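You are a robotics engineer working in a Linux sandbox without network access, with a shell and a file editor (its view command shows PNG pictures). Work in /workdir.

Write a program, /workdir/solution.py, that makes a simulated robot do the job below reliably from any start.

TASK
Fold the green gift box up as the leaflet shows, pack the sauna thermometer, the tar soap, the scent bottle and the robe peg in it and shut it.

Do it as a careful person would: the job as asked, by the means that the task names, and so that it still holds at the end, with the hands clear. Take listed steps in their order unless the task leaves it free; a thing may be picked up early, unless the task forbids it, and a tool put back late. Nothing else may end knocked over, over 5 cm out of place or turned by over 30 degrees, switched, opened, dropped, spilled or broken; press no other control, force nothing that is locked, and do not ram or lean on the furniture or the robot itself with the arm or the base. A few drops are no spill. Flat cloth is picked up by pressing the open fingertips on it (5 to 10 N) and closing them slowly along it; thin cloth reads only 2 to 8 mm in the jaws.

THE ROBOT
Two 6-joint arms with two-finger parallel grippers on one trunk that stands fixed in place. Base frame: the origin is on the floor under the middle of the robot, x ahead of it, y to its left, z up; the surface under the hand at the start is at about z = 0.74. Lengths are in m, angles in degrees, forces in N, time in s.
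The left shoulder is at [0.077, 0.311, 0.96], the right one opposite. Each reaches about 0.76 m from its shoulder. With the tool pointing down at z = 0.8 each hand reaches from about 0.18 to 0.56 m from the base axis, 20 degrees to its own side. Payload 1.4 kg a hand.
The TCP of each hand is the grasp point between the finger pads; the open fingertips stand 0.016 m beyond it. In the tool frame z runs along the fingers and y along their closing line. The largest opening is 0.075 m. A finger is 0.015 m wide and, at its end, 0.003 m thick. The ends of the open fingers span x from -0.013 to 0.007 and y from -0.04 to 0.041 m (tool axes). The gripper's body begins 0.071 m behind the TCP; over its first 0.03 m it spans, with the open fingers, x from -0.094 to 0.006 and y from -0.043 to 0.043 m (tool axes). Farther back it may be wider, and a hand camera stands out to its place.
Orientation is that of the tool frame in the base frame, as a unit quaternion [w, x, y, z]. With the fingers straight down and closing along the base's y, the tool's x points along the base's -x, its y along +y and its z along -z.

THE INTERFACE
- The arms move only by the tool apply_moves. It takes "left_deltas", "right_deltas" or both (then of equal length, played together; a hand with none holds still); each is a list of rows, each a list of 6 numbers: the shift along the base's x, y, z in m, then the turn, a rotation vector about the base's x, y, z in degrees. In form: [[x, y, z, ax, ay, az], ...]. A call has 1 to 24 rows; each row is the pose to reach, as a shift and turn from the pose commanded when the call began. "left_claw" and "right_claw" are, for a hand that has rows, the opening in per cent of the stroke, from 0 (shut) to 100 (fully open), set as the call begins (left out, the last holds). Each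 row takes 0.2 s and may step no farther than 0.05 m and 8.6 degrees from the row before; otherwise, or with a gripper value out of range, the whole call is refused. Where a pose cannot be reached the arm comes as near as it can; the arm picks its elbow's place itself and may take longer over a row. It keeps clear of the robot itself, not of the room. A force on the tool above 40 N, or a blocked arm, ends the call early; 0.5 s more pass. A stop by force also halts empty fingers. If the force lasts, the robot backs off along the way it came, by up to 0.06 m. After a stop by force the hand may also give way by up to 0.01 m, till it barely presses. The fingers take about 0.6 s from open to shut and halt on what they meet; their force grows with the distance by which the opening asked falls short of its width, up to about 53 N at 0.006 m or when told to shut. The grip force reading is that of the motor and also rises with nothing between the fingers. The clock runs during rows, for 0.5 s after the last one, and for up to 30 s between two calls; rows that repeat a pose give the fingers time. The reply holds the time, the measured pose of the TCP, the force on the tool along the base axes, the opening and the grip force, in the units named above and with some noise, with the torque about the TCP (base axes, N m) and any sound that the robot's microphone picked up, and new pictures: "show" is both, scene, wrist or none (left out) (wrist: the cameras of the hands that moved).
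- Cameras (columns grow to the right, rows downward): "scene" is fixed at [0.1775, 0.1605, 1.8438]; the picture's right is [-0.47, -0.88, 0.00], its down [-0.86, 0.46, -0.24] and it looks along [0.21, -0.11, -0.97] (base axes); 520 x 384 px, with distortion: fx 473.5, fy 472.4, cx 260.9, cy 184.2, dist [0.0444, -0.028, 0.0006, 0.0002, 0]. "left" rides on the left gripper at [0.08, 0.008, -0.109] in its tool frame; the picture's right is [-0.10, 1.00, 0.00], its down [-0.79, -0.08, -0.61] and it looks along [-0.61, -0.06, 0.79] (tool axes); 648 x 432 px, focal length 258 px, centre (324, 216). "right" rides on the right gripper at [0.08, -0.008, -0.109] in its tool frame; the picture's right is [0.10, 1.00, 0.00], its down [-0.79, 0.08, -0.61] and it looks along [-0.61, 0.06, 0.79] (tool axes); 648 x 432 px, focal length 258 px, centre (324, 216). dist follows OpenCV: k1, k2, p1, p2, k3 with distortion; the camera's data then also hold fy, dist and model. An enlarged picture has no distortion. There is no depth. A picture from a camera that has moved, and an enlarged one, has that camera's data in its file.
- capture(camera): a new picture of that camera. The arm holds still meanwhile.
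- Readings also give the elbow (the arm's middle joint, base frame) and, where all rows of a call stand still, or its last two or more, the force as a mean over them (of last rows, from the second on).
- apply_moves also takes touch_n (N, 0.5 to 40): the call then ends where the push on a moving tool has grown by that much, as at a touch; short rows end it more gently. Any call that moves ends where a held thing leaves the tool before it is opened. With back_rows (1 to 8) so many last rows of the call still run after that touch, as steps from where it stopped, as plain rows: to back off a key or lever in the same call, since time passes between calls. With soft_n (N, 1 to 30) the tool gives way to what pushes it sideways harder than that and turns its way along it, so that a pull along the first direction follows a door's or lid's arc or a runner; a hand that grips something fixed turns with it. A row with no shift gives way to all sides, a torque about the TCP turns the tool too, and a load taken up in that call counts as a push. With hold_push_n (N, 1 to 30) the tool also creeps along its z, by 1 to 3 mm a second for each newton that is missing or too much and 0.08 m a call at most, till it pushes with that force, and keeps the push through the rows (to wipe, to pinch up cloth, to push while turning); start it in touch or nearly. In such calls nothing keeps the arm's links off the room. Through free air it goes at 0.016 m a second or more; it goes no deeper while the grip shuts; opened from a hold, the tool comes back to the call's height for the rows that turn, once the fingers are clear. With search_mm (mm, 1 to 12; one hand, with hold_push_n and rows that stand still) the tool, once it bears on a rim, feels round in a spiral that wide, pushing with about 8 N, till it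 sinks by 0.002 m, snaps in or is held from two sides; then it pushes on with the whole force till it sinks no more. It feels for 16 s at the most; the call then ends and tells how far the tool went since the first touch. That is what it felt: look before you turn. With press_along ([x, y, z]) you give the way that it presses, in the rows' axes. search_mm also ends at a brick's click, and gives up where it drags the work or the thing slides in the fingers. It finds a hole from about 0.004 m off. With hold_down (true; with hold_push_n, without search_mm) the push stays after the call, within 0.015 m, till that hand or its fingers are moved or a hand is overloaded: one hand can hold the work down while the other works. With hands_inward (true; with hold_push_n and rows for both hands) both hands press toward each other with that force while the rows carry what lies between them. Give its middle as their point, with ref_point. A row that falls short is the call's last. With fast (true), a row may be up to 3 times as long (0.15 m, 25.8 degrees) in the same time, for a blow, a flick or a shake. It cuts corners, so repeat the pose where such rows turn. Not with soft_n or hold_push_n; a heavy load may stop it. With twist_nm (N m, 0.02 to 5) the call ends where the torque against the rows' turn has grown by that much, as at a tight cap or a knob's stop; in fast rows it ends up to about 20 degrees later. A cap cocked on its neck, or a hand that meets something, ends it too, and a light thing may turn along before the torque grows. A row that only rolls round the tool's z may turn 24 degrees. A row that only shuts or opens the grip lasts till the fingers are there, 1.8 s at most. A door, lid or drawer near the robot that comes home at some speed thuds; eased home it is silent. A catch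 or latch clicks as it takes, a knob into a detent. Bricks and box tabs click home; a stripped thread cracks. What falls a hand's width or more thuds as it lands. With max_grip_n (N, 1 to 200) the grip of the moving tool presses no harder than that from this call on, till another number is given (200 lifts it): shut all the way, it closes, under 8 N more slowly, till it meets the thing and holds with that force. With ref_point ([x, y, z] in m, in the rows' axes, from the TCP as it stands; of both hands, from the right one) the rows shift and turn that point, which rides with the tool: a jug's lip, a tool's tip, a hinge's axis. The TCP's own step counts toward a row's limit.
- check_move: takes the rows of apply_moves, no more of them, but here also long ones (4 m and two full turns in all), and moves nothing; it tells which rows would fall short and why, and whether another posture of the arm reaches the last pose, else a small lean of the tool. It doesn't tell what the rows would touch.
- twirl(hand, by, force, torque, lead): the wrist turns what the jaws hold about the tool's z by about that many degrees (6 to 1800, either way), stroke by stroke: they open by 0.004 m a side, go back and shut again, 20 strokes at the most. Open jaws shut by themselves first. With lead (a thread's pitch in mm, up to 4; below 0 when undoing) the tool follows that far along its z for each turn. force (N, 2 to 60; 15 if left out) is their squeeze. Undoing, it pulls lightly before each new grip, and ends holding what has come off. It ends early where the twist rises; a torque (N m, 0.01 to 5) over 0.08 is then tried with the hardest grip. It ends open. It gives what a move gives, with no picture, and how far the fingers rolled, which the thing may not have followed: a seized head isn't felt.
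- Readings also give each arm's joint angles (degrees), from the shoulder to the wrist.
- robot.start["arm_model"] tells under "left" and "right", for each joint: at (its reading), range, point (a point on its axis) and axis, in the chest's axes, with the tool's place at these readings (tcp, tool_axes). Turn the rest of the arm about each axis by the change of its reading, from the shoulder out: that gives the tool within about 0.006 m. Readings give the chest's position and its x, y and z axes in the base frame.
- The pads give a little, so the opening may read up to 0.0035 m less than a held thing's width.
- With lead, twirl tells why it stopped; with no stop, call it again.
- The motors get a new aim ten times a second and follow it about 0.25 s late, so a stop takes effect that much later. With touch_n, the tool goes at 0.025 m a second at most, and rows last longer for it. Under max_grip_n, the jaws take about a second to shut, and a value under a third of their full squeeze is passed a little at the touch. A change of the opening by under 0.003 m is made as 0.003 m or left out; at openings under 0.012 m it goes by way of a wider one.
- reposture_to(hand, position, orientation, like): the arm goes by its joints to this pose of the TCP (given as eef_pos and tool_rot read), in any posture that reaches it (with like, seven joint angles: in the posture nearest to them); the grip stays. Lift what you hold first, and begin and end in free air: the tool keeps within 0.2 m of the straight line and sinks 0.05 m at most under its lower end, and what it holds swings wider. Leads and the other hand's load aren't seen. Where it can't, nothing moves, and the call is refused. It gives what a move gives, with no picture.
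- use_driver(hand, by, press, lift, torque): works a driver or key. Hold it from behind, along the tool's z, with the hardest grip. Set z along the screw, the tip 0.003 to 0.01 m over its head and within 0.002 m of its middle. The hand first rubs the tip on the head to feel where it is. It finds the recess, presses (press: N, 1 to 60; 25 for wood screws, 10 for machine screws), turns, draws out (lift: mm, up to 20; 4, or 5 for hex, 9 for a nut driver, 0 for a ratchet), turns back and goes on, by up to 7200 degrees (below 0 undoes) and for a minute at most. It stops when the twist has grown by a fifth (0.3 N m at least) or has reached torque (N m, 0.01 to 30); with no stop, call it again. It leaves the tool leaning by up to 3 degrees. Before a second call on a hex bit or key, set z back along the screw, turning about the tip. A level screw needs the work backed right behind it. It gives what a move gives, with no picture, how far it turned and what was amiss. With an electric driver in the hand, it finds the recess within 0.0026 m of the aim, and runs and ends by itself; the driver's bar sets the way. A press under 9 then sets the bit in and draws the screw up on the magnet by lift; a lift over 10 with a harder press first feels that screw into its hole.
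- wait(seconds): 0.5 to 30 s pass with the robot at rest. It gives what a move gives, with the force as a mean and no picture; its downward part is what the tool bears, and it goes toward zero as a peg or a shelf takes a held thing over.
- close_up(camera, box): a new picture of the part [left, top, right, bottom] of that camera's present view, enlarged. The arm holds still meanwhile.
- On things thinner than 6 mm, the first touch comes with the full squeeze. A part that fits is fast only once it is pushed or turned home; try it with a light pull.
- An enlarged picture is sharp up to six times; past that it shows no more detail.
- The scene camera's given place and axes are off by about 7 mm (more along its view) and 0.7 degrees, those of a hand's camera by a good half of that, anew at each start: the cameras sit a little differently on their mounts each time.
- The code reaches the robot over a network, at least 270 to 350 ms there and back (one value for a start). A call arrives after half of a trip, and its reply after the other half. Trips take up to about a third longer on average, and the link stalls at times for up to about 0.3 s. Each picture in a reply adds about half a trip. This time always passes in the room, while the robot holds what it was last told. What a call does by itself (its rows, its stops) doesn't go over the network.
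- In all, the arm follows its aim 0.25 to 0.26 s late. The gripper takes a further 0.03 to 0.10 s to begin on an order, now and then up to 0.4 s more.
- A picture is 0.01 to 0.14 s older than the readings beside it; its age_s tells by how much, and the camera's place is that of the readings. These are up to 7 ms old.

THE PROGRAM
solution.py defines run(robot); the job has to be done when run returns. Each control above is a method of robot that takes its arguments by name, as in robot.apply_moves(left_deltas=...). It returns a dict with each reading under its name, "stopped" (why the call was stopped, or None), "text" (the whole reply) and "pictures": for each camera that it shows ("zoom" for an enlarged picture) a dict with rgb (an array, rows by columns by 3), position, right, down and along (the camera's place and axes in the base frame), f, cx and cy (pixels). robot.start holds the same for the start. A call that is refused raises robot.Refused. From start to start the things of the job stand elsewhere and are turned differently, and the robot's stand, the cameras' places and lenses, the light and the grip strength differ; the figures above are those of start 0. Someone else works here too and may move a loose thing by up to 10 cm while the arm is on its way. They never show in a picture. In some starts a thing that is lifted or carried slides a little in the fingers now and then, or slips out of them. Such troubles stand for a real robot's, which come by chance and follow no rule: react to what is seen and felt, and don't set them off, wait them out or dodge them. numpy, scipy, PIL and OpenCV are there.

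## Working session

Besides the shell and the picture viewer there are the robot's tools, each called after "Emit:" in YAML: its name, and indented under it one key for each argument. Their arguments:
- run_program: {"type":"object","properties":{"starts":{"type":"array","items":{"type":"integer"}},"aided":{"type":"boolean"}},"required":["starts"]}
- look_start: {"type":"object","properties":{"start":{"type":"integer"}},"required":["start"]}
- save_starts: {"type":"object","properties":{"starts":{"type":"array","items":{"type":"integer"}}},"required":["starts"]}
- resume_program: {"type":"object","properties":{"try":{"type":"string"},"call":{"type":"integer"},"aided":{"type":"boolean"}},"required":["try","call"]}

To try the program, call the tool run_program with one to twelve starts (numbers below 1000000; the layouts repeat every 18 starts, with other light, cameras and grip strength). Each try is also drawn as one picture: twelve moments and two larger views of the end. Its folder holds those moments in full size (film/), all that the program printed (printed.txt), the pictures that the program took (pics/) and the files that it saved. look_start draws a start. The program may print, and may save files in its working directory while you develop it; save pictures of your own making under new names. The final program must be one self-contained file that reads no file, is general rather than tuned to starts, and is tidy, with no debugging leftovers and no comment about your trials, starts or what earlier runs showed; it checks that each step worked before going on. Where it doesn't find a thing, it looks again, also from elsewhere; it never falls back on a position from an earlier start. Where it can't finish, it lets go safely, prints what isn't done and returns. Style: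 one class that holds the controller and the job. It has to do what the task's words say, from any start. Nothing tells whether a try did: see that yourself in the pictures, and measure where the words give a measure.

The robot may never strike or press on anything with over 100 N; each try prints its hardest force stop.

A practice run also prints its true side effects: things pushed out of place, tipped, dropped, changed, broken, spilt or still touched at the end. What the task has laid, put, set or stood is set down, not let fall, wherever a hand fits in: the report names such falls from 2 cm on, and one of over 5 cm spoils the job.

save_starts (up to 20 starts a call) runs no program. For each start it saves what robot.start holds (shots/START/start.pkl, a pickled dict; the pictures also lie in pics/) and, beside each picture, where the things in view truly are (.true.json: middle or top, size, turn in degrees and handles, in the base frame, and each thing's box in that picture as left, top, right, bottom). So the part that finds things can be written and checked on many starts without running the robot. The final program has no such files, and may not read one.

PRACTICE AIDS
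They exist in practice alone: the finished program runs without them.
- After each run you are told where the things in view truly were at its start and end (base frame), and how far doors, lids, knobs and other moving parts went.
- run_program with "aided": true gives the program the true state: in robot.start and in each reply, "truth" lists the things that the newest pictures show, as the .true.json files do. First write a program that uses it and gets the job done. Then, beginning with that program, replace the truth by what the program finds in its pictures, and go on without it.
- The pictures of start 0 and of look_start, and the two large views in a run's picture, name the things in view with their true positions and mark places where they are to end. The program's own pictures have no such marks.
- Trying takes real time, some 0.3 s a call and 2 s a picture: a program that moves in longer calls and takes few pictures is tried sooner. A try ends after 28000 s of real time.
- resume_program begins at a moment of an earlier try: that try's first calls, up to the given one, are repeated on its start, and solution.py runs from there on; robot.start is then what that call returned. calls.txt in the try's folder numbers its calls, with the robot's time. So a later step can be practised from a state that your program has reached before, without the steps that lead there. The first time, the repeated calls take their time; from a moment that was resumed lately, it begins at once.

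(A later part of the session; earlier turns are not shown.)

```bash
cd /workdir; sed -n 318,329p src/10_head.py; sed -n 1,32p src/20_arms.py; cat src/50_fold.py
```

```text
    'far wing': Edge('far wing', (93, 99), (L, .2, 1, -8), (L, .198, 1, -17), (8, 0), 6,
                     (.019, .258), (-62, 27, 80), 20),
    'near wing': Edge('near wing', (93, 97), (R, .2, 1, 6), (L, .195, -1, 20), (8, 22), 6,
                      (-.015, .26), (-10, 35, 78), 18),
    'flap': Edge('near wing', (42, 50), (R, 0, -1, 0), (R, 0, -1, 0), (12, 0), 4, (0, .185), (0, 35, -90), 18)}

# How far a panel is swept over, and where it then comes to rest.
SPRING_BACK = ((80, 102, 130, 153, 160, 172), (38, 53, 76, 89, 96, 104))

# Where each thing lies in the box.
SLOTS = {'sauna thermometer': (-.049, .002), 'tar soap': (.012, .026), 'scent bottle': (.062, .002),
         'robe peg': (.012, -.037)}


class Unfinished(Exception):
    """A part of the job that can't be done."""


class BoxPacker:
    """The arms' controller, the seeing and the job."""

    def __init__(self, robot):
        self.robot = robot
        self.reply = robot.start
        self.box = None
        self.angles = dict.fromkeys(PANELS, 0.)
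        self.loose = []
        self.clicks = 0
        self.leaflet = None
        self.things = {}
        self.set_up_arms(mirrored=False)

    # ------------------------------------------------------------------ the arms' model

    def set_up_arms(self, mirrored):
        start = self.robot.start
        self.mirrored = mirrored
        self.flip = MIRROR if mirrored else np.eye(4)
        chest = self.flip @ pose(np.array(start['chest axes']).T, start['chest position'])
        self.arms = {}
        for hand, name in zip((L, R), (R, L) if mirrored else (L, R)):
            model = start['arm_model'][name]
            points = apply(chest, np.array(model['point'])[JOINTS])
            axes = np.array([unit(chest[:3, :3] @ model['axis'][j]) for j in JOINTS]) * self.flip[1, 1]

    # ------------------------------------------------------------------ folding the outer panels

    def crease(self, name, along=0, finger=1, lean=0):
        """A crease on the table as a hand works at it: x points out over the flat panel and z up.

        finger is 1 if the finger on the tool's +y is the outer one; lean is about the closing line.
        """
        panel = PANELS[name]
        out = np.cross(Z, panel.axis)
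        frame = pose(np.stack([out, np.cross(Z, out), Z], 1), panel.pivot * [1, 1, 0] + np.abs(panel.axis) * along)
        rim = PANELS['inner wall' if name == 'wall top' else name].outline
        return SimpleNamespace(frame=self.box @ frame, finger=finger, lean=lean,
                               length=(rim @ out[:2]).max() - panel.pivot @ out)

    @staticmethod
    def pad(crease, side, out, up, width, roll, force=(0, 0), torque=0):
        """An aim that puts the outer (side 1) or inner (side -1) fingertip at a spot by a crease."""
        turn = rotation(Y * roll) @ rotation(X * crease.lean) @ np.stack([Y * crease.finger, X * crease.finger, -Z], 1)
        spot = [out, 0, up + .007 * abs(sincos(crease.lean)[0])]
        frame = crease.frame @ pose(turn, spot) @ shift(0, -side * crease.finger * width / 2, 0)
        return pushing(frame, crease.frame[:3, ::2] @ force, apply(crease.frame, spot), -crease.frame[:3, 1] * torque)

    def nip(self, name, hand, *where, inset=.018, press=22, roll=-26):
        """Lifts a flat panel's edge: one finger presses inside the crease and the hand rolls over it."""
        crease = self.crease(name, *where)
        span = inset + crease.length
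        opening = min(STROKE, span + .008)

        def aim(width, roll, force=0, torque=0, up=CARD):
            return self.pad(crease, -1, -inset, up, width, roll, (0, -force), torque)

        self.approach({hand: aim(opening, -5)[0]}, {hand: opening})
        self.go(hand, aim(opening, 2.5, up=.008), aim(opening, 2.5), aim(opening, 2.5, press))
        self.go(hand, aim(span + .001, 3, press), jaw=span - .016, grip=7, hold=1)
        self.go(hand, aim(span, 3, press), grip=10.5)
        width = self.arms[hand].width
        self.go(hand, aim(width, 3, press), aim(width, -2, press, .2), aim(width - .001, roll / 2, press - 1, .3),
                aim(width - .003, roll, press - 5, .3), grip=16, step=.03, turn=7, ramp=9)
        self.go(hand, aim(STROKE, -8, 8), aim(STROKE, -5, up=.008), aim(STROKE, -5, up=.07),
                jaw=STROKE, grip=200, step=.02, turn=8)
        self.angles[name] = 12

    def holding(self, recipe):
        return tool(apply(self.box, [*recipe.spot, CARD]), *recipe.hold)

    def hold_down(self, hand, spot, force):
        self.go(hand, lifted(spot, .005), spot, pushing(spot, -Z * force), step=.02)

    def lift_off(self, hand):
        spot = self.goal(hand)
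        self.go(hand, spot, lifted(spot, .08), step=.025, ramp=8)

    def sweep(self, name, end):
        """Sweeps a raised panel over to an angle with the outer finger, while the other hand holds the box."""
        recipe, start = EDGES[name], max(10, self.angles[name])
        hand, crease = recipe.sweep[0], self.crease(name, *recipe.sweep[1:])
        spot, depth = self.holding(recipe), min(.012, crease.length * sincos(start)[0])

        def step(aims, jaw=None, force=recipe.force, **options):
            holds = [pushing(spot, -Z * force - .4 * wrench[:3] * [1, 1, 0]) for _, wrench in aims]
            self.move({hand: aims, OTHER[hand]: holds}, jaw and {hand: jaw}, **{'step': .01, 'ramp': 3, **options})

        def edge(angle, force, gap=0, below=depth):
            sin, cos = sincos(angle)
            return self.pad(crease, 1, crease.length * cos + gap, crease.length * sin - below, STROKE, recipe.rolls[0], force)

        def arc(angle, push, below):
            sin, cos = sincos(angle)
            return edge(angle, (-push * cos - 4 * sin, 4 * cos - push * sin), 0, max(depth, below))

        def face(angle, force):
            sin, cos = sincos(angle)
            radius = crease.length - .01
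            return self.pad(crease, 1, radius * cos + CARD / 2 * sin, radius * sin + CARD / 2 * (1 - cos), .03,
                            np.interp(angle, (90, 150), (0, recipe.rolls[1])), (-force * sin, force * cos))

        self.approach({hand: edge(start, (0, 0), .008)[0], OTHER[hand]: spot}, {hand: STROKE, OTHER[hand]: 0})
        self.hold_down(OTHER[hand], spot, recipe.force)
        step([edge(start, (0, 0), .008, depth - .002), edge(start, (0, -1), .007), edge(start, (-3, -1))]
             + ([edge(start, (-6.5, -1))] if start < 45 else []), step=.015)
        rise = [arc(*stop) for stop in ((15, 8, 0), (25, 6.5, 0), (35, 4, .004), (50, 2.5, .008), (65, 1, .01), (80, 0, .01))
                if stop[0] > start + 3]
        for aims, ramp in ((rise[:2], 1.5), (rise[2:], 3)):
            if aims:
                step(aims, ramp=ramp)
        angle, force = max(80, start), min(5, recipe.push)
        for _ in range(7):
            ahead = min(end, angle + 38)
            step([face((angle + ahead) / 2, force), face(ahead, force if ahead < end else max(force, recipe.push))], .03,
                 recipe.force * (.75 if ahead < 125 else .5))
            out, _, up = apply(inverse(crease.frame) @ self.tip(hand), Y * crease.finger * self.arms[hand].width / 2)
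            angle = heading([out, up - .007 * abs(sincos(crease.lean)[0])]) % 360
            if ahead == end and angle > end - 12:
                break
            force = np.clip(force + (ahead - angle) * .09, 3, 12)
        self.wait(3)
        self.angles[name] = np.interp(end, *SPRING_BACK)
        self.angles.update({ear: -40 for ear in EARS if PANELS[ear].parent == name})
        back = [face(angle, 0) for angle in np.linspace(end - 15, self.angles[name] - 20, 4)]
        step(back + [pushing(self.raised(hand, shift(*crease.frame[:3, 0] * .006) @ back[-1][0], .08), np.zeros(3))],
             force=.4 * recipe.force, step=.015, ramp=6)
        self.lift_off(OTHER[hand])

    def fold_edge(self, name):
        """Folds an outer panel so far over that it springs back to where it should rest."""
        recipe = EDGES[name]
        low, wish = recipe.rest
        end = np.interp(wish, *SPRING_BACK[::-1])
        self.loose = [name] + [other for other, panel in PANELS.items() if panel.parent == name]

        def fold():
            nonlocal end
            self.place_box(recipe.station)
            if self.angles[name] < 20:
                self.nip(name, *recipe.nip)
                self.observe()
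            elif self.angles[name] > wish - 30:
                end = min(172, end + (wish - self.angles[name]) / .65)
            self.sweep(name, end)

        self.achieve(f'the {name} is not folded up', fold, lambda: self.angles[name] >= low)

    # ------------------------------------------------------------------ the ears and the front wall

    def steadying(self, hand):
        """Where a hand holds the blank down while the other works at the far end of the floor."""
        return self.over_box([0, .185, CARD]) if hand == R else self.over_box([0, -.16, CARD], -90, 20, -90)

    def at_ear(self, name, angle, force=0, gap=.006):
        """An aim for the shut fingertips on the outer face of an ear that is folded by an angle."""
        panel, postures = PANELS[name], np.transpose(EARS[name][1])
        frame = panel_frames({panel.parent: 90, name: angle})[name]
        spot = np.copysign([.1015 + np.interp(angle, (0, 70), (.012, .03)),
                            abs(panel.pivot[1]) + np.interp(angle, (10, 70), (.05, .038))], panel.outline[0])
        turns = (np.interp(angle, postures[0], values) for values in postures[1:])
        return pushing(self.over_box(apply(frame, [*spot, -gap]), *turns), (self.box @ frame)[:3, 2] * force)

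    def fold_ear(self, name):
        hand, aim = EARS[name][0], partial(self.at_ear, name)
        start, spot = min(self.angles[name] - 3, -45) if self.angles[name] < 40 else 0, self.steadying(OTHER[hand])
        self.approach({hand: aim(start, 0, .022)[0], OTHER[hand]: spot}, {hand: 0, OTHER[hand]: STROKE})
        self.hold_down(OTHER[hand], spot, 15)
        self.go(hand, aim(start, 0, .022), *map(aim, np.linspace(start, 0, 4)))
        self.go(hand, *(aim(angle, .7) for angle in (*range(15, 166, 15), 170)), step=.012)
        self.wait(2)
        self.go(hand, aim(140), lifted(aim(130)[0], .04))
        self.lift_off(OTHER[hand])
        self.angles[name] = 92

    def nudge(self, name):
        """Pushes a side upright, where the friction in its crease holds it."""
        sign, inward = np.sign(PANELS[name].pivot[0]), 1 if self.angles[name] < 90 else -1

        def aim(gap, force=0):
            out = .048 * sincos(90 + 3 * inward)[1] + (.006 + gap) * inward
            return pushing(self.over_box([sign * (.1015 + out), .05 if inward > 0 else .02, .038], 70, 10 - 10 * sign, 70),
                           self.box[:3, 0] * -sign * inward * force)

        self.approach({R: aim(.025)[0], L: self.steadying(L)}, {R: 0, L: STROKE})
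        self.hold_down(L, self.steadying(L), 15)
        self.go(R, aim(.025), aim(.012), aim(0, 1.5), step=.01, hold=1)
        self.go(R, aim(.02), lifted(aim(.02)[0], .04))
        self.lift_off(L)
        self.angles[name] = 90

    def fold_ears(self, end):
        """Folds in the two ears of the far or the near side, and sets that side upright."""
        def fold(name):
            self.place_box(end + ' ears')
            self.fold_ear(name)

        self.loose = [*SIDES_UP, *EARS]
        for name in (end + ' front ear', end + ' back ear'):
            self.achieve(f'the {name} is not folded in', partial(fold, name), lambda: self.angles[name] > 78)
        self.achieve(None, partial(self.nudge, end + ' side'), lambda: 86 < self.angles[end + ' side'] < 92.6, tries=3)

    def at_front(self, side, out, up, width, roll, force=(0, 0)):
        """An aim for the left hand's outer or inner fingertip by the front crease; lengths are in mm."""
        return self.pad(self.crease('front wall'), side, out / 1000, up / 1000, width / 1000, roll, force)

    def go_front(self, *aims, jaw=None, **options):
        self.go(L, *aims, jaw=jaw and jaw / 1000, **{'step': .012, 'ramp': 3, **options})

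    def front_spot(self, name, y):
        """How far a spot on the front panels is from the front crease, in mm, and its angle from the table."""
        _, y, z = apply(panel_frames(self.angles)[name], [0, y, 0]) - PANELS['front wall'].pivot * [1, 1, 0]
        return 1000 * np.hypot(y, z), heading([-y, z])

    def hook_front(self, radius, start, end):
        """Gets the outer finger under a spot of the front panels and lifts it round the front crease."""
        def aim(angle, push, lift, gap=0):
            sin, cos = sincos(angle)
            below = np.clip(radius * sin - 2.5, 0, 10)
            roll = np.interp(angle, (20, 90), (36, 28))
            return self.at_front(1, radius * cos - below * .65 * cos + 2 * sin + gap, radius * sin - below, 75, roll,
                                 (-push * cos - lift * sin, lift * cos - push * sin))

        lift, low = 230 / radius, -1 if start < 10 else 0
        self.approach({L: aim(start, 0, 0, 16)[0], R: self.floor_hold()}, {L: STROKE, R: 0})
        self.hold_down(R, self.floor_hold(), 20)
        self.go_front(aim(start, 0, 0, 16), aim(start, 0, low, 12), aim(start, 3, low), aim(start, 4, 1))
        self.go_front(*(aim(angle, np.interp(angle, (10, 50), (3.5, 0)), lift) for angle in np.linspace(start, end, 8)[1:]))
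        return aim

    def floor_hold(self):
        return self.over_box([0, .045, CARD], 0, 28, 90)

    def over_front(self, angle, width, roll=0, force=6, radius=33):
        """An aim for the inner fingertip on the inner wall, when that is rolled over by an angle."""
        (sin, cos), (top_sin, top_cos) = sincos(angle), sincos(min(90, .72 * angle))
        return self.at_front(-1, 1.5 * cos - 6.7 * top_sin - radius * sin, 49.6 + 6.7 * top_cos + radius * cos + 1.5 * sin,
                             width, roll, (-force * cos, -force * sin))

    def lift_front(self):
        """Gives the flat front wall its first fold."""
        self.nip('wall top', L, .022, inset=.016, press=24, roll=-30)
        self.observe()
        radius, start = self.front_spot('inner wall', -.183)
        aim = self.hook_front(radius, max(3.5, start), 70)
        self.go_front(aim(55, 0, 1), aim(40, 0, 0), aim(25, 0, 0, 12), lifted(aim(25, 0, 0, 18)[0], .07), step=.02)
        self.lift_off(R)
        self.angles.update(zip(FRONT, (27, 10, 2)))

    def raise_front(self):
        """Raises the front wall and gets the fingers either side of its upper panels."""
        def arc(angle, push, gap=0):
            sin, cos = sincos(angle)
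            return self.at_front(-1, radius * cos + 3.5 + gap, radius * sin - min(17, angle / 3), 0, 20,
                                 (-push, push * cos / 3))

        if self.curl() > 65:
            self.hook_front(*self.front_spot('wall top', -.131), 90)
            for up, width, roll in ((32, 75, 22), (30, 58, 14), (28, 44, 12)):
                self.go_front(self.at_front(1, 2, up, width, roll, (-4, 0)), jaw=width)
            return
        radius, start = self.front_spot('inner wall', -.183)
        self.approach({L: arc(start, 0, 15)[0], R: self.floor_hold()}, {L: 0, R: 0})
        self.hold_down(R, self.floor_hold(), 20)
        self.go_front(arc(start, 0, 15), arc(start, 1),
                      *(arc(angle, 3) for angle in np.linspace(start, 80 + start - self.angles['front wall'], 7)[1:]))
        self.go_front(self.over_front(max(25, self.curl() + 10), 0, 15, 4, 28))
        self.go_front(self.over_front(60, 46, 15, 5, 30), jaw=46, step=.02)

    def curl(self):
        return self.angles['wall top'] + self.angles['inner wall']

    def astride(self, roll, press=0, up=22):
        return self.at_front(0, -3.5, up, 0, roll, (0, -press))

    def roll_front(self):
        """Rolls the inner wall down over the ears and draws it down till its tabs click into their slots."""
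        step, astride, clicks = self.go_front, self.astride, self.clicks
        for angle, width, roll in ((75, 46, 22), (90, 46, 16), (105, 43, 10), (120, 41, 4), (135, 35, 0), (150, 27, 0)):
            if angle > min(self.curl(), 125):
                step(self.over_front(angle, width, roll), jaw=width, grip=20)
            if self.tip(L)[2, 3] > self.goal(L)[2, 3] + .014:
                raise RuntimeError('the inner wall is caught')
        step(self.over_front(165, 18, 0, 4), jaw=18, hold=1)
        step(self.at_front(-1, -16, 17, 18, 0), jaw=0, grip=200, hold=8)
        for _ in range(4):
            step(astride(12), jaw=0, hold=2)
            step(astride(0, 6), hold=1)
            step(astride(-12, 12), hold=2)
            step(astride(-8, 4), astride(0), astride(6), jaw=16, hold=1)
            if self.clicks > clicks + 1:
                break
        step(astride(0), jaw=24, hold=1)
        step(astride(0, 0, 65))
        self.lift_off(R)
        self.angles.update(dict.fromkeys(FRONT, 90))

    def press_front(self):
        """Presses the rolled wall home."""
        self.approach({L: self.astride(0, 0, 51)[0]}, {L: 0})
        self.go_front(self.astride(0, 5, 51), self.astride(0, 21, 51), hold=3)
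        self.go_front(self.astride(0, 0, 51), self.astride(0, 0, 70), ramp=6)
        self.loose = ['front wall']
        self.angles.update(dict.fromkeys(FRONT, 90))

    def fold_front(self):
        def stands():
            return self.angles['front wall'] > 72

        def act():
            self.loose = FRONT
            self.place_box('near ears')
            if stands():
                self.press_front()
            elif self.front_spot('inner wall', -.183)[1] < 20:
                self.lift_front()
            else:
                self.raise_front()
                self.roll_front()

        self.loose = FRONT
        self.achieve('the front wall is not locked', act, lambda: stands() and self.loose != FRONT, tries=8)
```

```bash
cd /workdir; cat src/35_things.py src/40_handle.py
```

```text
    # ------------------------------------------------------------------ seeing the things

    def likeness(self, name, photo, guesses, count, blur):
        """How like the thing a photo looks at each guess (x, y, yaw)."""
        model, camera = THINGS[name], self.camera(photo)
        image = cv2.GaussianBlur(photo.tones, (0, 0), .8 * blur * FOCAL / (camera[2, 3] - TABLE))
        known = sample(cv2.GaussianBlur(tones(model.image), (0, 0), blur * 1000), model.points[:count, :2] * 1000 + 70)
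        sin, cos = sincos(guesses[:, 2])
        turns = np.array([[cos, sin], [-sin, cos]]).transpose(2, 0, 1) * np.diag(self.flip)[:2, None]
        facing = (model.outward[:count] @ turns @ (camera[:2, 3] - guesses[:, :2])[..., None])[..., 0] > 0
        points = np.dstack([model.points[:count, :2] @ turns + guesses[:, None, :2],
                            TABLE + model.points[:count, 2] * ~facing])
        pixels = np.clip(project(apply(inverse(camera), points)), -99, 999)
        seen = (in_picture(pixels) * sample(self.unhidden(photo), pixels))[..., None].astype(np.float32)
        total = seen.sum(1, keepdims=True) + 1e-6
        found, known = ((part - (part * seen).sum(1, keepdims=True) / total) * seen
                        for part in (sample(image, pixels), known))
        match = 2 * (found * known).sum((1, 2)) / ((found ** 2 + known ** 2).sum((1, 2)) + .5)
        card, around = sample(photo.card, pixels), model.outward[:count].any(1)
        match += .2 * card[:, around].mean(1) - .7 * np.maximum(card[:, ~around].mean(1) - .1, 0)
        return match * np.minimum(.45 + .7 * seen.mean((1, 2)), 1)

    def spot_thing(self, name, photo, area):
        """The likeness and the guess (x, y, yaw) at which a photo shows the thing best."""
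        photo.card = np.float32(greenness(photo.rgb) > .04)
        photo.tones = tones(np.where(photo.card[..., None], WOOD, photo.rgb))
        light = photo.tones[..., 0]
        contrast = cv2.GaussianBlur(np.abs(light - cv2.blur(light, (61, 61))), (0, 0), 7)
        contrast, seen = self.from_above(photo, contrast, .022)
        sight = self.camera(photo)[:3, 3] - GRID
        contrast = (contrast * (seen & area & (sight[..., 2] > .48 * np.linalg.norm(sight, axis=2))))[::2, ::2].ravel()
        if not contrast.any():
            return 0, np.zeros(3)
        places = GRID[::2, ::2, :2].reshape(-1, 2)[np.argsort(-contrast)[:min(1000, np.count_nonzero(contrast))]]
        turning = not THINGS[name].round
        guesses = np.array([[*place, yaw] for place in places for yaw in range(0, 1 + 359 * turning, 15)])
        scores = np.concatenate([self.likeness(name, photo, part, 120, .0035)
                                 for part in np.array_split(guesses, 1 + len(guesses) // 3000)])
        steps = (np.array(list(np.ndindex(5, 5, 5))) - 2) * [1, 1, 1500 * turning]
        found = []
        for _ in range(4):
            guess = guesses[scores.argmax()]
            scores[(np.abs(guesses - guess) < [.02, .02, 40]).all(1)] = 0
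            for size in (.003, .0015, .0007):
                fine = self.likeness(name, photo, guess + steps * size, None, size + .0005)
                guess = guess + steps[fine.argmax()] * size
            found.append((fine.max(), guess))
        return max(found, key=lambda entry: entry[0])

    def find_thing(self, name, photos, around=None):
        """The thing's pose on the table or around a place, or None."""
        area = self.room > 0 if around is None else np.linalg.norm(GRID - around, axis=2) < .14
        for other, place in self.things.items():
            if other != name and place is not None:
                area &= np.linalg.norm(GRID - place[:3, 3], axis=2) > .03
        scores, guesses = map(np.array, zip(*(self.spot_thing(name, photo, area) for photo in photos)))
        near = np.linalg.norm(guesses[:, None, :2] - guesses[:, :2], axis=2) < .03
        best = np.argmax(near @ np.maximum(scores - .66, 0) ** 2 + scores / 1000)
        self.last_score = scores[best]
        return on_table(*guesses[best]) if scores[best] > .68 else None

    def search(self, names, photos=None):
        """Notes where these things lie; those that one survey doesn't show are sought in others."""
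        photos = photos or self.survey()
        for further in (True, False, None):
            self.things.update({name: self.find_thing(name, photos) for name in names})
            names = [name for name in names if self.things[name] is None]
            if not names or further is None:
                break
            photos = self.survey(further)
            self.overview += photos
            self.room = self.map_table(self.overview)
        if names:
            raise Unfinished(f'the {names[0]} is nowhere to be seen')

    # ------------------------------------------------------------------ placing the box

    def over_box(self, place, yaw=0, tilt=0, toward=0):
        """A hand's pose at a place in the box frame; the turns count from the box's far side."""
        return self.box @ tool(place, yaw + 180, tilt, toward + 180)

    def outermost_aims(self, station):
        """The hands and their aims that need the most room at a station."""
        for name, recipe in EDGES.items():
            if recipe.station == station:
                nip, sweep = self.crease(name, *recipe.nip[1:]), self.crease(name, *recipe.sweep[1:])
                yield from ((recipe.nip[0], self.pad(nip, -1, -.018, CARD, .065, roll, (0, -22))) for roll in (3, -26))
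                yield recipe.sweep[0], self.pad(sweep, 1, sweep.length + .008, 0, STROKE, recipe.rolls[0], (0, -1))
                yield OTHER[recipe.sweep[0]], pushing(self.holding(recipe), -Z * recipe.force)
        for name, (hand, _) in EARS.items():
            if name.split()[0] + ' ears' == station:
                yield from ((hand, self.at_ear(name, *where)) for where in ((-45, 0, .022), (-15,), (0,), (30,), (90,), (150,)))
                yield OTHER[hand], pushing(self.steadying(OTHER[hand]), -Z * 15)

    def lack_of_room(self, hand, aim):
        """How much room a hand lacks at an aim: to the leaflet, to the platform or in its own joints."""
        joints = self.solve(hand, aim[0], spare=3)
        if joints is None:
            return .05
        return max(.012 - self.off_leaflet(self.body(hand, joints)),
                   1.5 * (.02 - self.off_platform(hand, self.ahead(hand, joints, aim[1]))),
                   (joints[2] - 150) / 500, (45 - joints[2]) / 1000,
                   (apart(self.forward(hand, joints), aim[0])[1] - 6) / 1000)

    def plan_station(self, station):
        """The pose nearest to the wished one at which the box rests on the table and the hands have room."""
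        (wish, angles), now = STATIONS[station], self.box
        frames = panel_frames(angles)
        corners = np.vstack([apply(frames[name], face) for name, (face, _) in zip(PANELS, POLYGONS)])
        props = [(x, y, 0) for x, y in (*product((-.08, .08), (-.07, .07)), (0, .2), (0, -.17))]
        changes = (np.array(list(np.ndindex(31, 21, 9))) - [22, 10, 4]) * [.005, .015, 4]
        costs = ((changes / (.01, .03, 4)) ** 2).sum(1)
        best, least = None, np.inf
        for cost, change in zip(np.sort(costs), changes[np.argsort(costs)]):
            self.box = on_table(*wish + change)
            lacks = chain([.022 - self.room[cells(apply(self.box, props))].min(),
                           .008 - self.off_leaflet(np.pad(apply(self.box, corners), ((0, 0), (0, 1))))],
                          starmap(self.lack_of_room, self.outermost_aims(station)))
            while cost < least and (lack := next(lacks, None)) is not None:
                cost += (max(lack, 0) / .0015) ** 2
            if cost < least:
                best, least = self.box, cost
        self.box = now
        return best

    def plan_slide(self, hand, end):
        """A pose in the box frame at which a hand can slide the flat blank to its end pose, or None."""
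        halfway = blend(self.box, end, .5)
        spots = (.26, .22, .17) if hand == R else (-.04,) if self.angles['front wall'] > 10 else (-.15, -.1, -.04)
        for tilt, y, x in product((0, 20, 35), spots, (0, -.05, .05)):
            place = apply(halfway, [x, y, CARD + .007 * sincos(tilt)[0]])
            yaw = heading(place - SHOULDER[hand])
            touch = inverse(halfway) @ tool(place, yaw, tilt, yaw)
            if all(self.reaches(hand, box @ touch, .025) and self.room[cells((box @ touch)[:3, 3])] > .015
                   for box in (self.box, end)):
                return touch
        return None

    def slide_blank(self, target):
        """Slides the flat blank toward a pose under the shut fingertips, of both hands if they reach."""
        distance, angle = apart(self.box, target)
        most = min(1.2, .13 / (distance + .004 * angle))
        for hands, part in product(((L, R), (L,), (R,)), (most, most / 2, most / 4)):
            end = blend(self.box, target, part)
            touches = {hand: self.plan_slide(hand, end) for hand in hands}
            if all(touch is not None for touch in touches.values()):
                break
        else:
            raise RuntimeError('no hand can slide the box')
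        starts, ends = ({hand: box @ touch for hand, touch in touches.items()} for box in (self.box, end))
        shifts = {hand: (ends[hand] - starts[hand])[:3, 3] for hand in hands}
        longest = np.linalg.norm(list(shifts.values()), axis=1).max()
        presses = {hand: -Z * (2 + 4 * np.linalg.norm(shifts[hand]) / longest) for hand in hands}
        forces = {hand: presses[hand] + 3.2 * shifts[hand] / longest for hand in hands}
        self.approach(starts, dict.fromkeys(hands, 0))
        self.move({hand: [lifted(starts[hand], .004), pushing(starts[hand], presses[hand])] for hand in hands},
                  step=.02, ramp=3)
        self.move({hand: [pushing(blend(self.box, end, part) @ touches[hand], forces[hand]) for part in (0, .25, .5, .75, 1)]
                   for hand in hands}, step=.008, turn=3, hold=1)
        self.box = blend(self.box, end, .8)
        self.move({hand: [pushing(aim, presses[hand]), aim, self.raised(hand, aim, .07)] for hand, aim in ends.items()},
                  step=.02)

    def wall_grip(self, name, *where):
        """A hand's pose astride a wall that stands."""
        sin, cos = sincos(self.angles[name])
        return self.pad(self.crease(name, *where), 1, .024 * cos / sin - .003 * (name == 'front wall'), .024, 0, 0)[0]

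    def shift_box(self, target):
        """Slides the box toward a pose, by one of its walls where a hand can grip one."""
        walls = ['front wall'] if self.angles['inner wall'] > 75 else [name for name in SIDES_UP if self.angles[name] > 70]
        for part, lean, hand, wall, along, finger in product((1, .5, .25), (0, 17, -17), SIDE, walls, (0, -.045, .045), (1, -1)):
            start, end = self.wall_grip(wall, along, finger, lean), blend(self.box, target, part)
            stops = [blend(self.box, end, part) @ inverse(self.box) @ start for part in (0, .33, .67, 1)]
            if all(self.reaches(hand, lifted(stop, up), .005) for stop in stops[::3] for up in (0, .04)):
                break
        else:
            return self.slide_blank(target)
        self.approach({hand: start}, {hand: .03})
        self.go(hand, start)
        self.go(hand, start, jaw=0, grip=25, hold=2)
        self.go(hand, *stops, step=.015, turn=3, hold=1)
        self.box = end
        self.go(hand, stops[-1], stops[-1], jaw=.028, grip=200, hold=2)
        self.go(hand, self.raised(hand, stops[-1], .08), step=.02)

    def place_box(self, station):
        target = self.stations[station]
        self.achieve(None, lambda: self.shift_box(target), lambda: np.less(apart(self.box, target), (.006, 2.5)).all(), 8)

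    def approach(self, aims, jaws, height=.07):
        """Brings hands over their aims at the box; a hand with no aim goes aside."""
        self.travel({hand: self.raised(hand, aims[hand], height) if hand in aims else self.rest(hand)
                     for hand in SIDE}, jaws, hold=1)
        self.check_box(next(iter(aims)))

    # ------------------------------------------------------------------ handling the things

    def packed(self, name):
        x, y, _ = apply(inverse(self.box), self.things[name][:3, 3])
        return abs(x) < .1 and abs(y) < .08 and self.angles['inner wall'] > 60

    def free_room(self, name):
        """For each cell, how much room the thing would have there."""
        room = np.minimum(self.room, ndimage.distance_transform_edt(1 - self.footprint(self.box, self.angles)) * CELL)
        for other, place in self.things.items():
            if other != name:
                room = np.minimum(room, np.linalg.norm(GRID - place[:3, 3], axis=2) - THINGS[other].radius)
        return room - THINGS[name].radius

    def plan_carry(self, name, targets, lift, tilts):
        """The best hand, its pose in the thing's frame, the thing's goal and the lift, or None."""
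        model, place, plans = THINGS[name], self.things[name], []
        for tilt, yaw, hand in product(tilts, range(0, 360, 30 if model.round else 180), SIDE):
            def reachable(frame):
                return all(self.reaches(hand, lifted(frame @ grip, up)) for up in (0, lift))

            grip = tool(model.grip + Z * .007 * abs(sincos(tilt)[0]), yaw, tilt, yaw)
            if np.linalg.norm(place[:3, 3] - SHOULDER[hand]) < .62 and reachable(place):
                twist = np.abs(self.solve(hand, place @ grip) - self.arms[hand].home)[5] / 400
                for cost, spot, turn in targets(hand):
                    goal = pose(rotation(Z * (turn - yaw)), spot)
                    if reachable(goal):
                        plans.append((cost + abs(tilt) / 100 + twist, hand, grip, goal, lift))
                        break
        return min(plans, key=lambda plan: plan[0])[1:] if plans else None

    def plan_pull(self, name):
        """The hand, and its pose on top of a thing that no hand can grip."""
        top = apply(self.things[name], THINGS[name].grip * [2, 0, 0] + Z * THINGS[name].top)
        for tilt, hand, turn in product((20, 0, -20, 30, -35, 40, 50), SIDE, (0, -25, 25, -50, 50)):
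            yaw = heading(top - SHOULDER[hand]) + turn
            touch = tool(top + Z * .005 * abs(sincos(tilt)[0]), yaw, tilt, yaw)
            if self.reaches(hand, touch, 0) and self.reaches(hand, lifted(touch, .04), 0):
                return hand, inverse(self.things[name]) @ touch, None, 0
        raise Unfinished(f'the {name} lies out of reach')

    def pull(self, name, hand, touch):
        """Draws a thing nearer under the shut fingertips."""
        start = self.things[name][:3, 3]
        room = self.free_room(name)

        def cost(end):
            squeeze = np.maximum(.01 - room[cells(np.linspace(start, end, 8)[2:])], 0)
            return abs(np.linalg.norm(end - SHOULDER[hand]) - .42) + 4 * squeeze.mean() + 4 * squeeze[-1]

        ends = [start + rotation(Z * turn) @ X * far for turn in range(0, 360, 15) for far in (.06, .1, .14, .18)]
        end = next(end for end in sorted(ends, key=cost) + [start] if self.reaches(hand, shift(*end - start) @ touch, 0))
        aim, drag = shift(*end - start) @ touch, 1.5 * unit(end - start + Z * 1e-4)
        self.go(hand, lifted(touch, .006), touch, pushing(touch, -4 * Z), jaw=0, ramp=2)
        self.go(hand, pushing(touch, drag - 4 * Z), pushing(aim, drag - 4 * Z), aim, lifted(aim, .04), step=.01)
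        self.things[name] = shift(*end - start) @ self.things[name]

    def carry(self, name, hand, grip, goal, lift):
        model, arm = THINGS[name], self.arms[hand]
        start, end = self.things[name] @ grip, goal @ grip
        self.go(hand, lifted(start, .035), start, jaw=model.width + .026)
        self.go(hand, start, jaw=0, grip=25, hold=3)
        if abs(arm.width - model.width) > .007:
            raise RuntimeError(f'the {name} is not in the fingers')
        self.go(hand, lifted(start, lift))
        self.travel({hand: lifted(end, lift)}, height=end[2, 3] - TABLE + lift, grip=None, step=.025)
        self.things[name] = goal
        self.go(hand, lifted(end, .008), step=.012)
        self.go(hand, pushing(end, -2 * Z), step=.004, hold=1)
        self.go(hand, end, jaw=arm.width + .009, grip=200, hold=2)
        self.go(hand, lifted(end, .03), self.raised(hand, end, .08), step=.012)

    def parking(self, name, hand):
        """Free spots off the box's way for a thing: the cost, the place and the hand's yaw there."""
        reach = np.linalg.norm(GRID - SHOULDER[hand], axis=2)
        cost = (np.linalg.norm(GRID - self.things[name][:3, 3], axis=2) / 4 + 3 * np.maximum(reach - .42, 0)
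                + 8 * np.maximum(.05 - self.free_room(name), 0) + 9 * (reach < .27)
                + 9 * ((GRID[..., 0] < .29) & (np.abs(GRID[..., 1]) < .53))
                + 20 * np.maximum(THINGS[name].radius + .055 - self.aside, 0))[::5, ::5].ravel()
        places = GRID[::5, ::5].reshape(-1, 3)
        return [(cost[index], places[index], heading(places[index] - SHOULDER[hand])) for index in np.argsort(cost)[:25]]

    def bring(self, name, slot=None):
        """Takes a thing to its slot, else to a free spot, else draws it nearer; it is looked at before and after."""
        for _ in range(4):
            place = self.things[name]
            hand, grip, goal, lift = (slot and self.plan_carry(name, slot, .066, (0, 15))
                                      or self.plan_carry(name, cache(partial(self.parking, name)), .042, (0, -15, 15, 30, -30))
                                      or self.plan_pull(name))
            self.travel({hand: self.raised(hand, place @ grip, .09), OTHER[hand]: self.rest(OTHER[hand])},
                        {hand: STROKE}, hold=2)
            self.look_at(name, hand)
            if np.less(apart(place, self.things[name]), (.02, 15)).all():
                break
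        else:
            raise RuntimeError(f'the {name} is seen in another place each time')
        if goal is None:
            self.pull(name, hand, self.things[name] @ grip)
        else:
            self.carry(name, hand, grip, goal, lift)
        self.go(hand, self.raised(hand, self.goal(hand), .12), jaw=STROKE, hold=2)
        self.look_at(name, hand)

    def look_at(self, name, hand):
        """Notes where a thing lies that should be under a hand."""
        place = self.find_thing(name, [self.photo(hand)], self.things[name][:3, 3])
        if place is None:
            self.search([name])
        else:
            self.things[name] = place

    def clear_table(self):
        """Moves the things aside that lie where the box will be worked on."""
        stops = [self.box, *self.stations.values()]
        used = sum(self.footprint(blend(start, end, part), angles) for part in (.25, .5, .75, 1)
                   for start, end, (_, angles) in zip(stops, stops[1:], STATIONS.values()))
        self.aside = ndimage.distance_transform_edt(used == 0) * CELL

        def margin(name):
            return self.aside[cells(self.things[name][:3, 3])] - THINGS[name].radius

        for name in sorted(THINGS, key=margin, reverse=True):
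            self.achieve(f'the {name} is in the way', lambda: self.bring(name), lambda: margin(name) > .035, look=False)

    def pack(self, name):
        def slot(hand):
            yaw = heading(-self.box[:, 0]) - (0 if THINGS[name].round else 90 * SIDE[hand])
            return [(0, apply(self.box, [*SLOTS[name], CARD]), yaw)]

        def done():
            place = inverse(self.box) @ self.things[name]
            askew = 0 if THINGS[name].round else abs(place[0, 0])
            return np.linalg.norm(place[:2, 3] - SLOTS[name]) < .014 and askew < .3

        self.loose = []
        self.achieve(f'the {name} is not packed', lambda: self.bring(name, slot), done)
```

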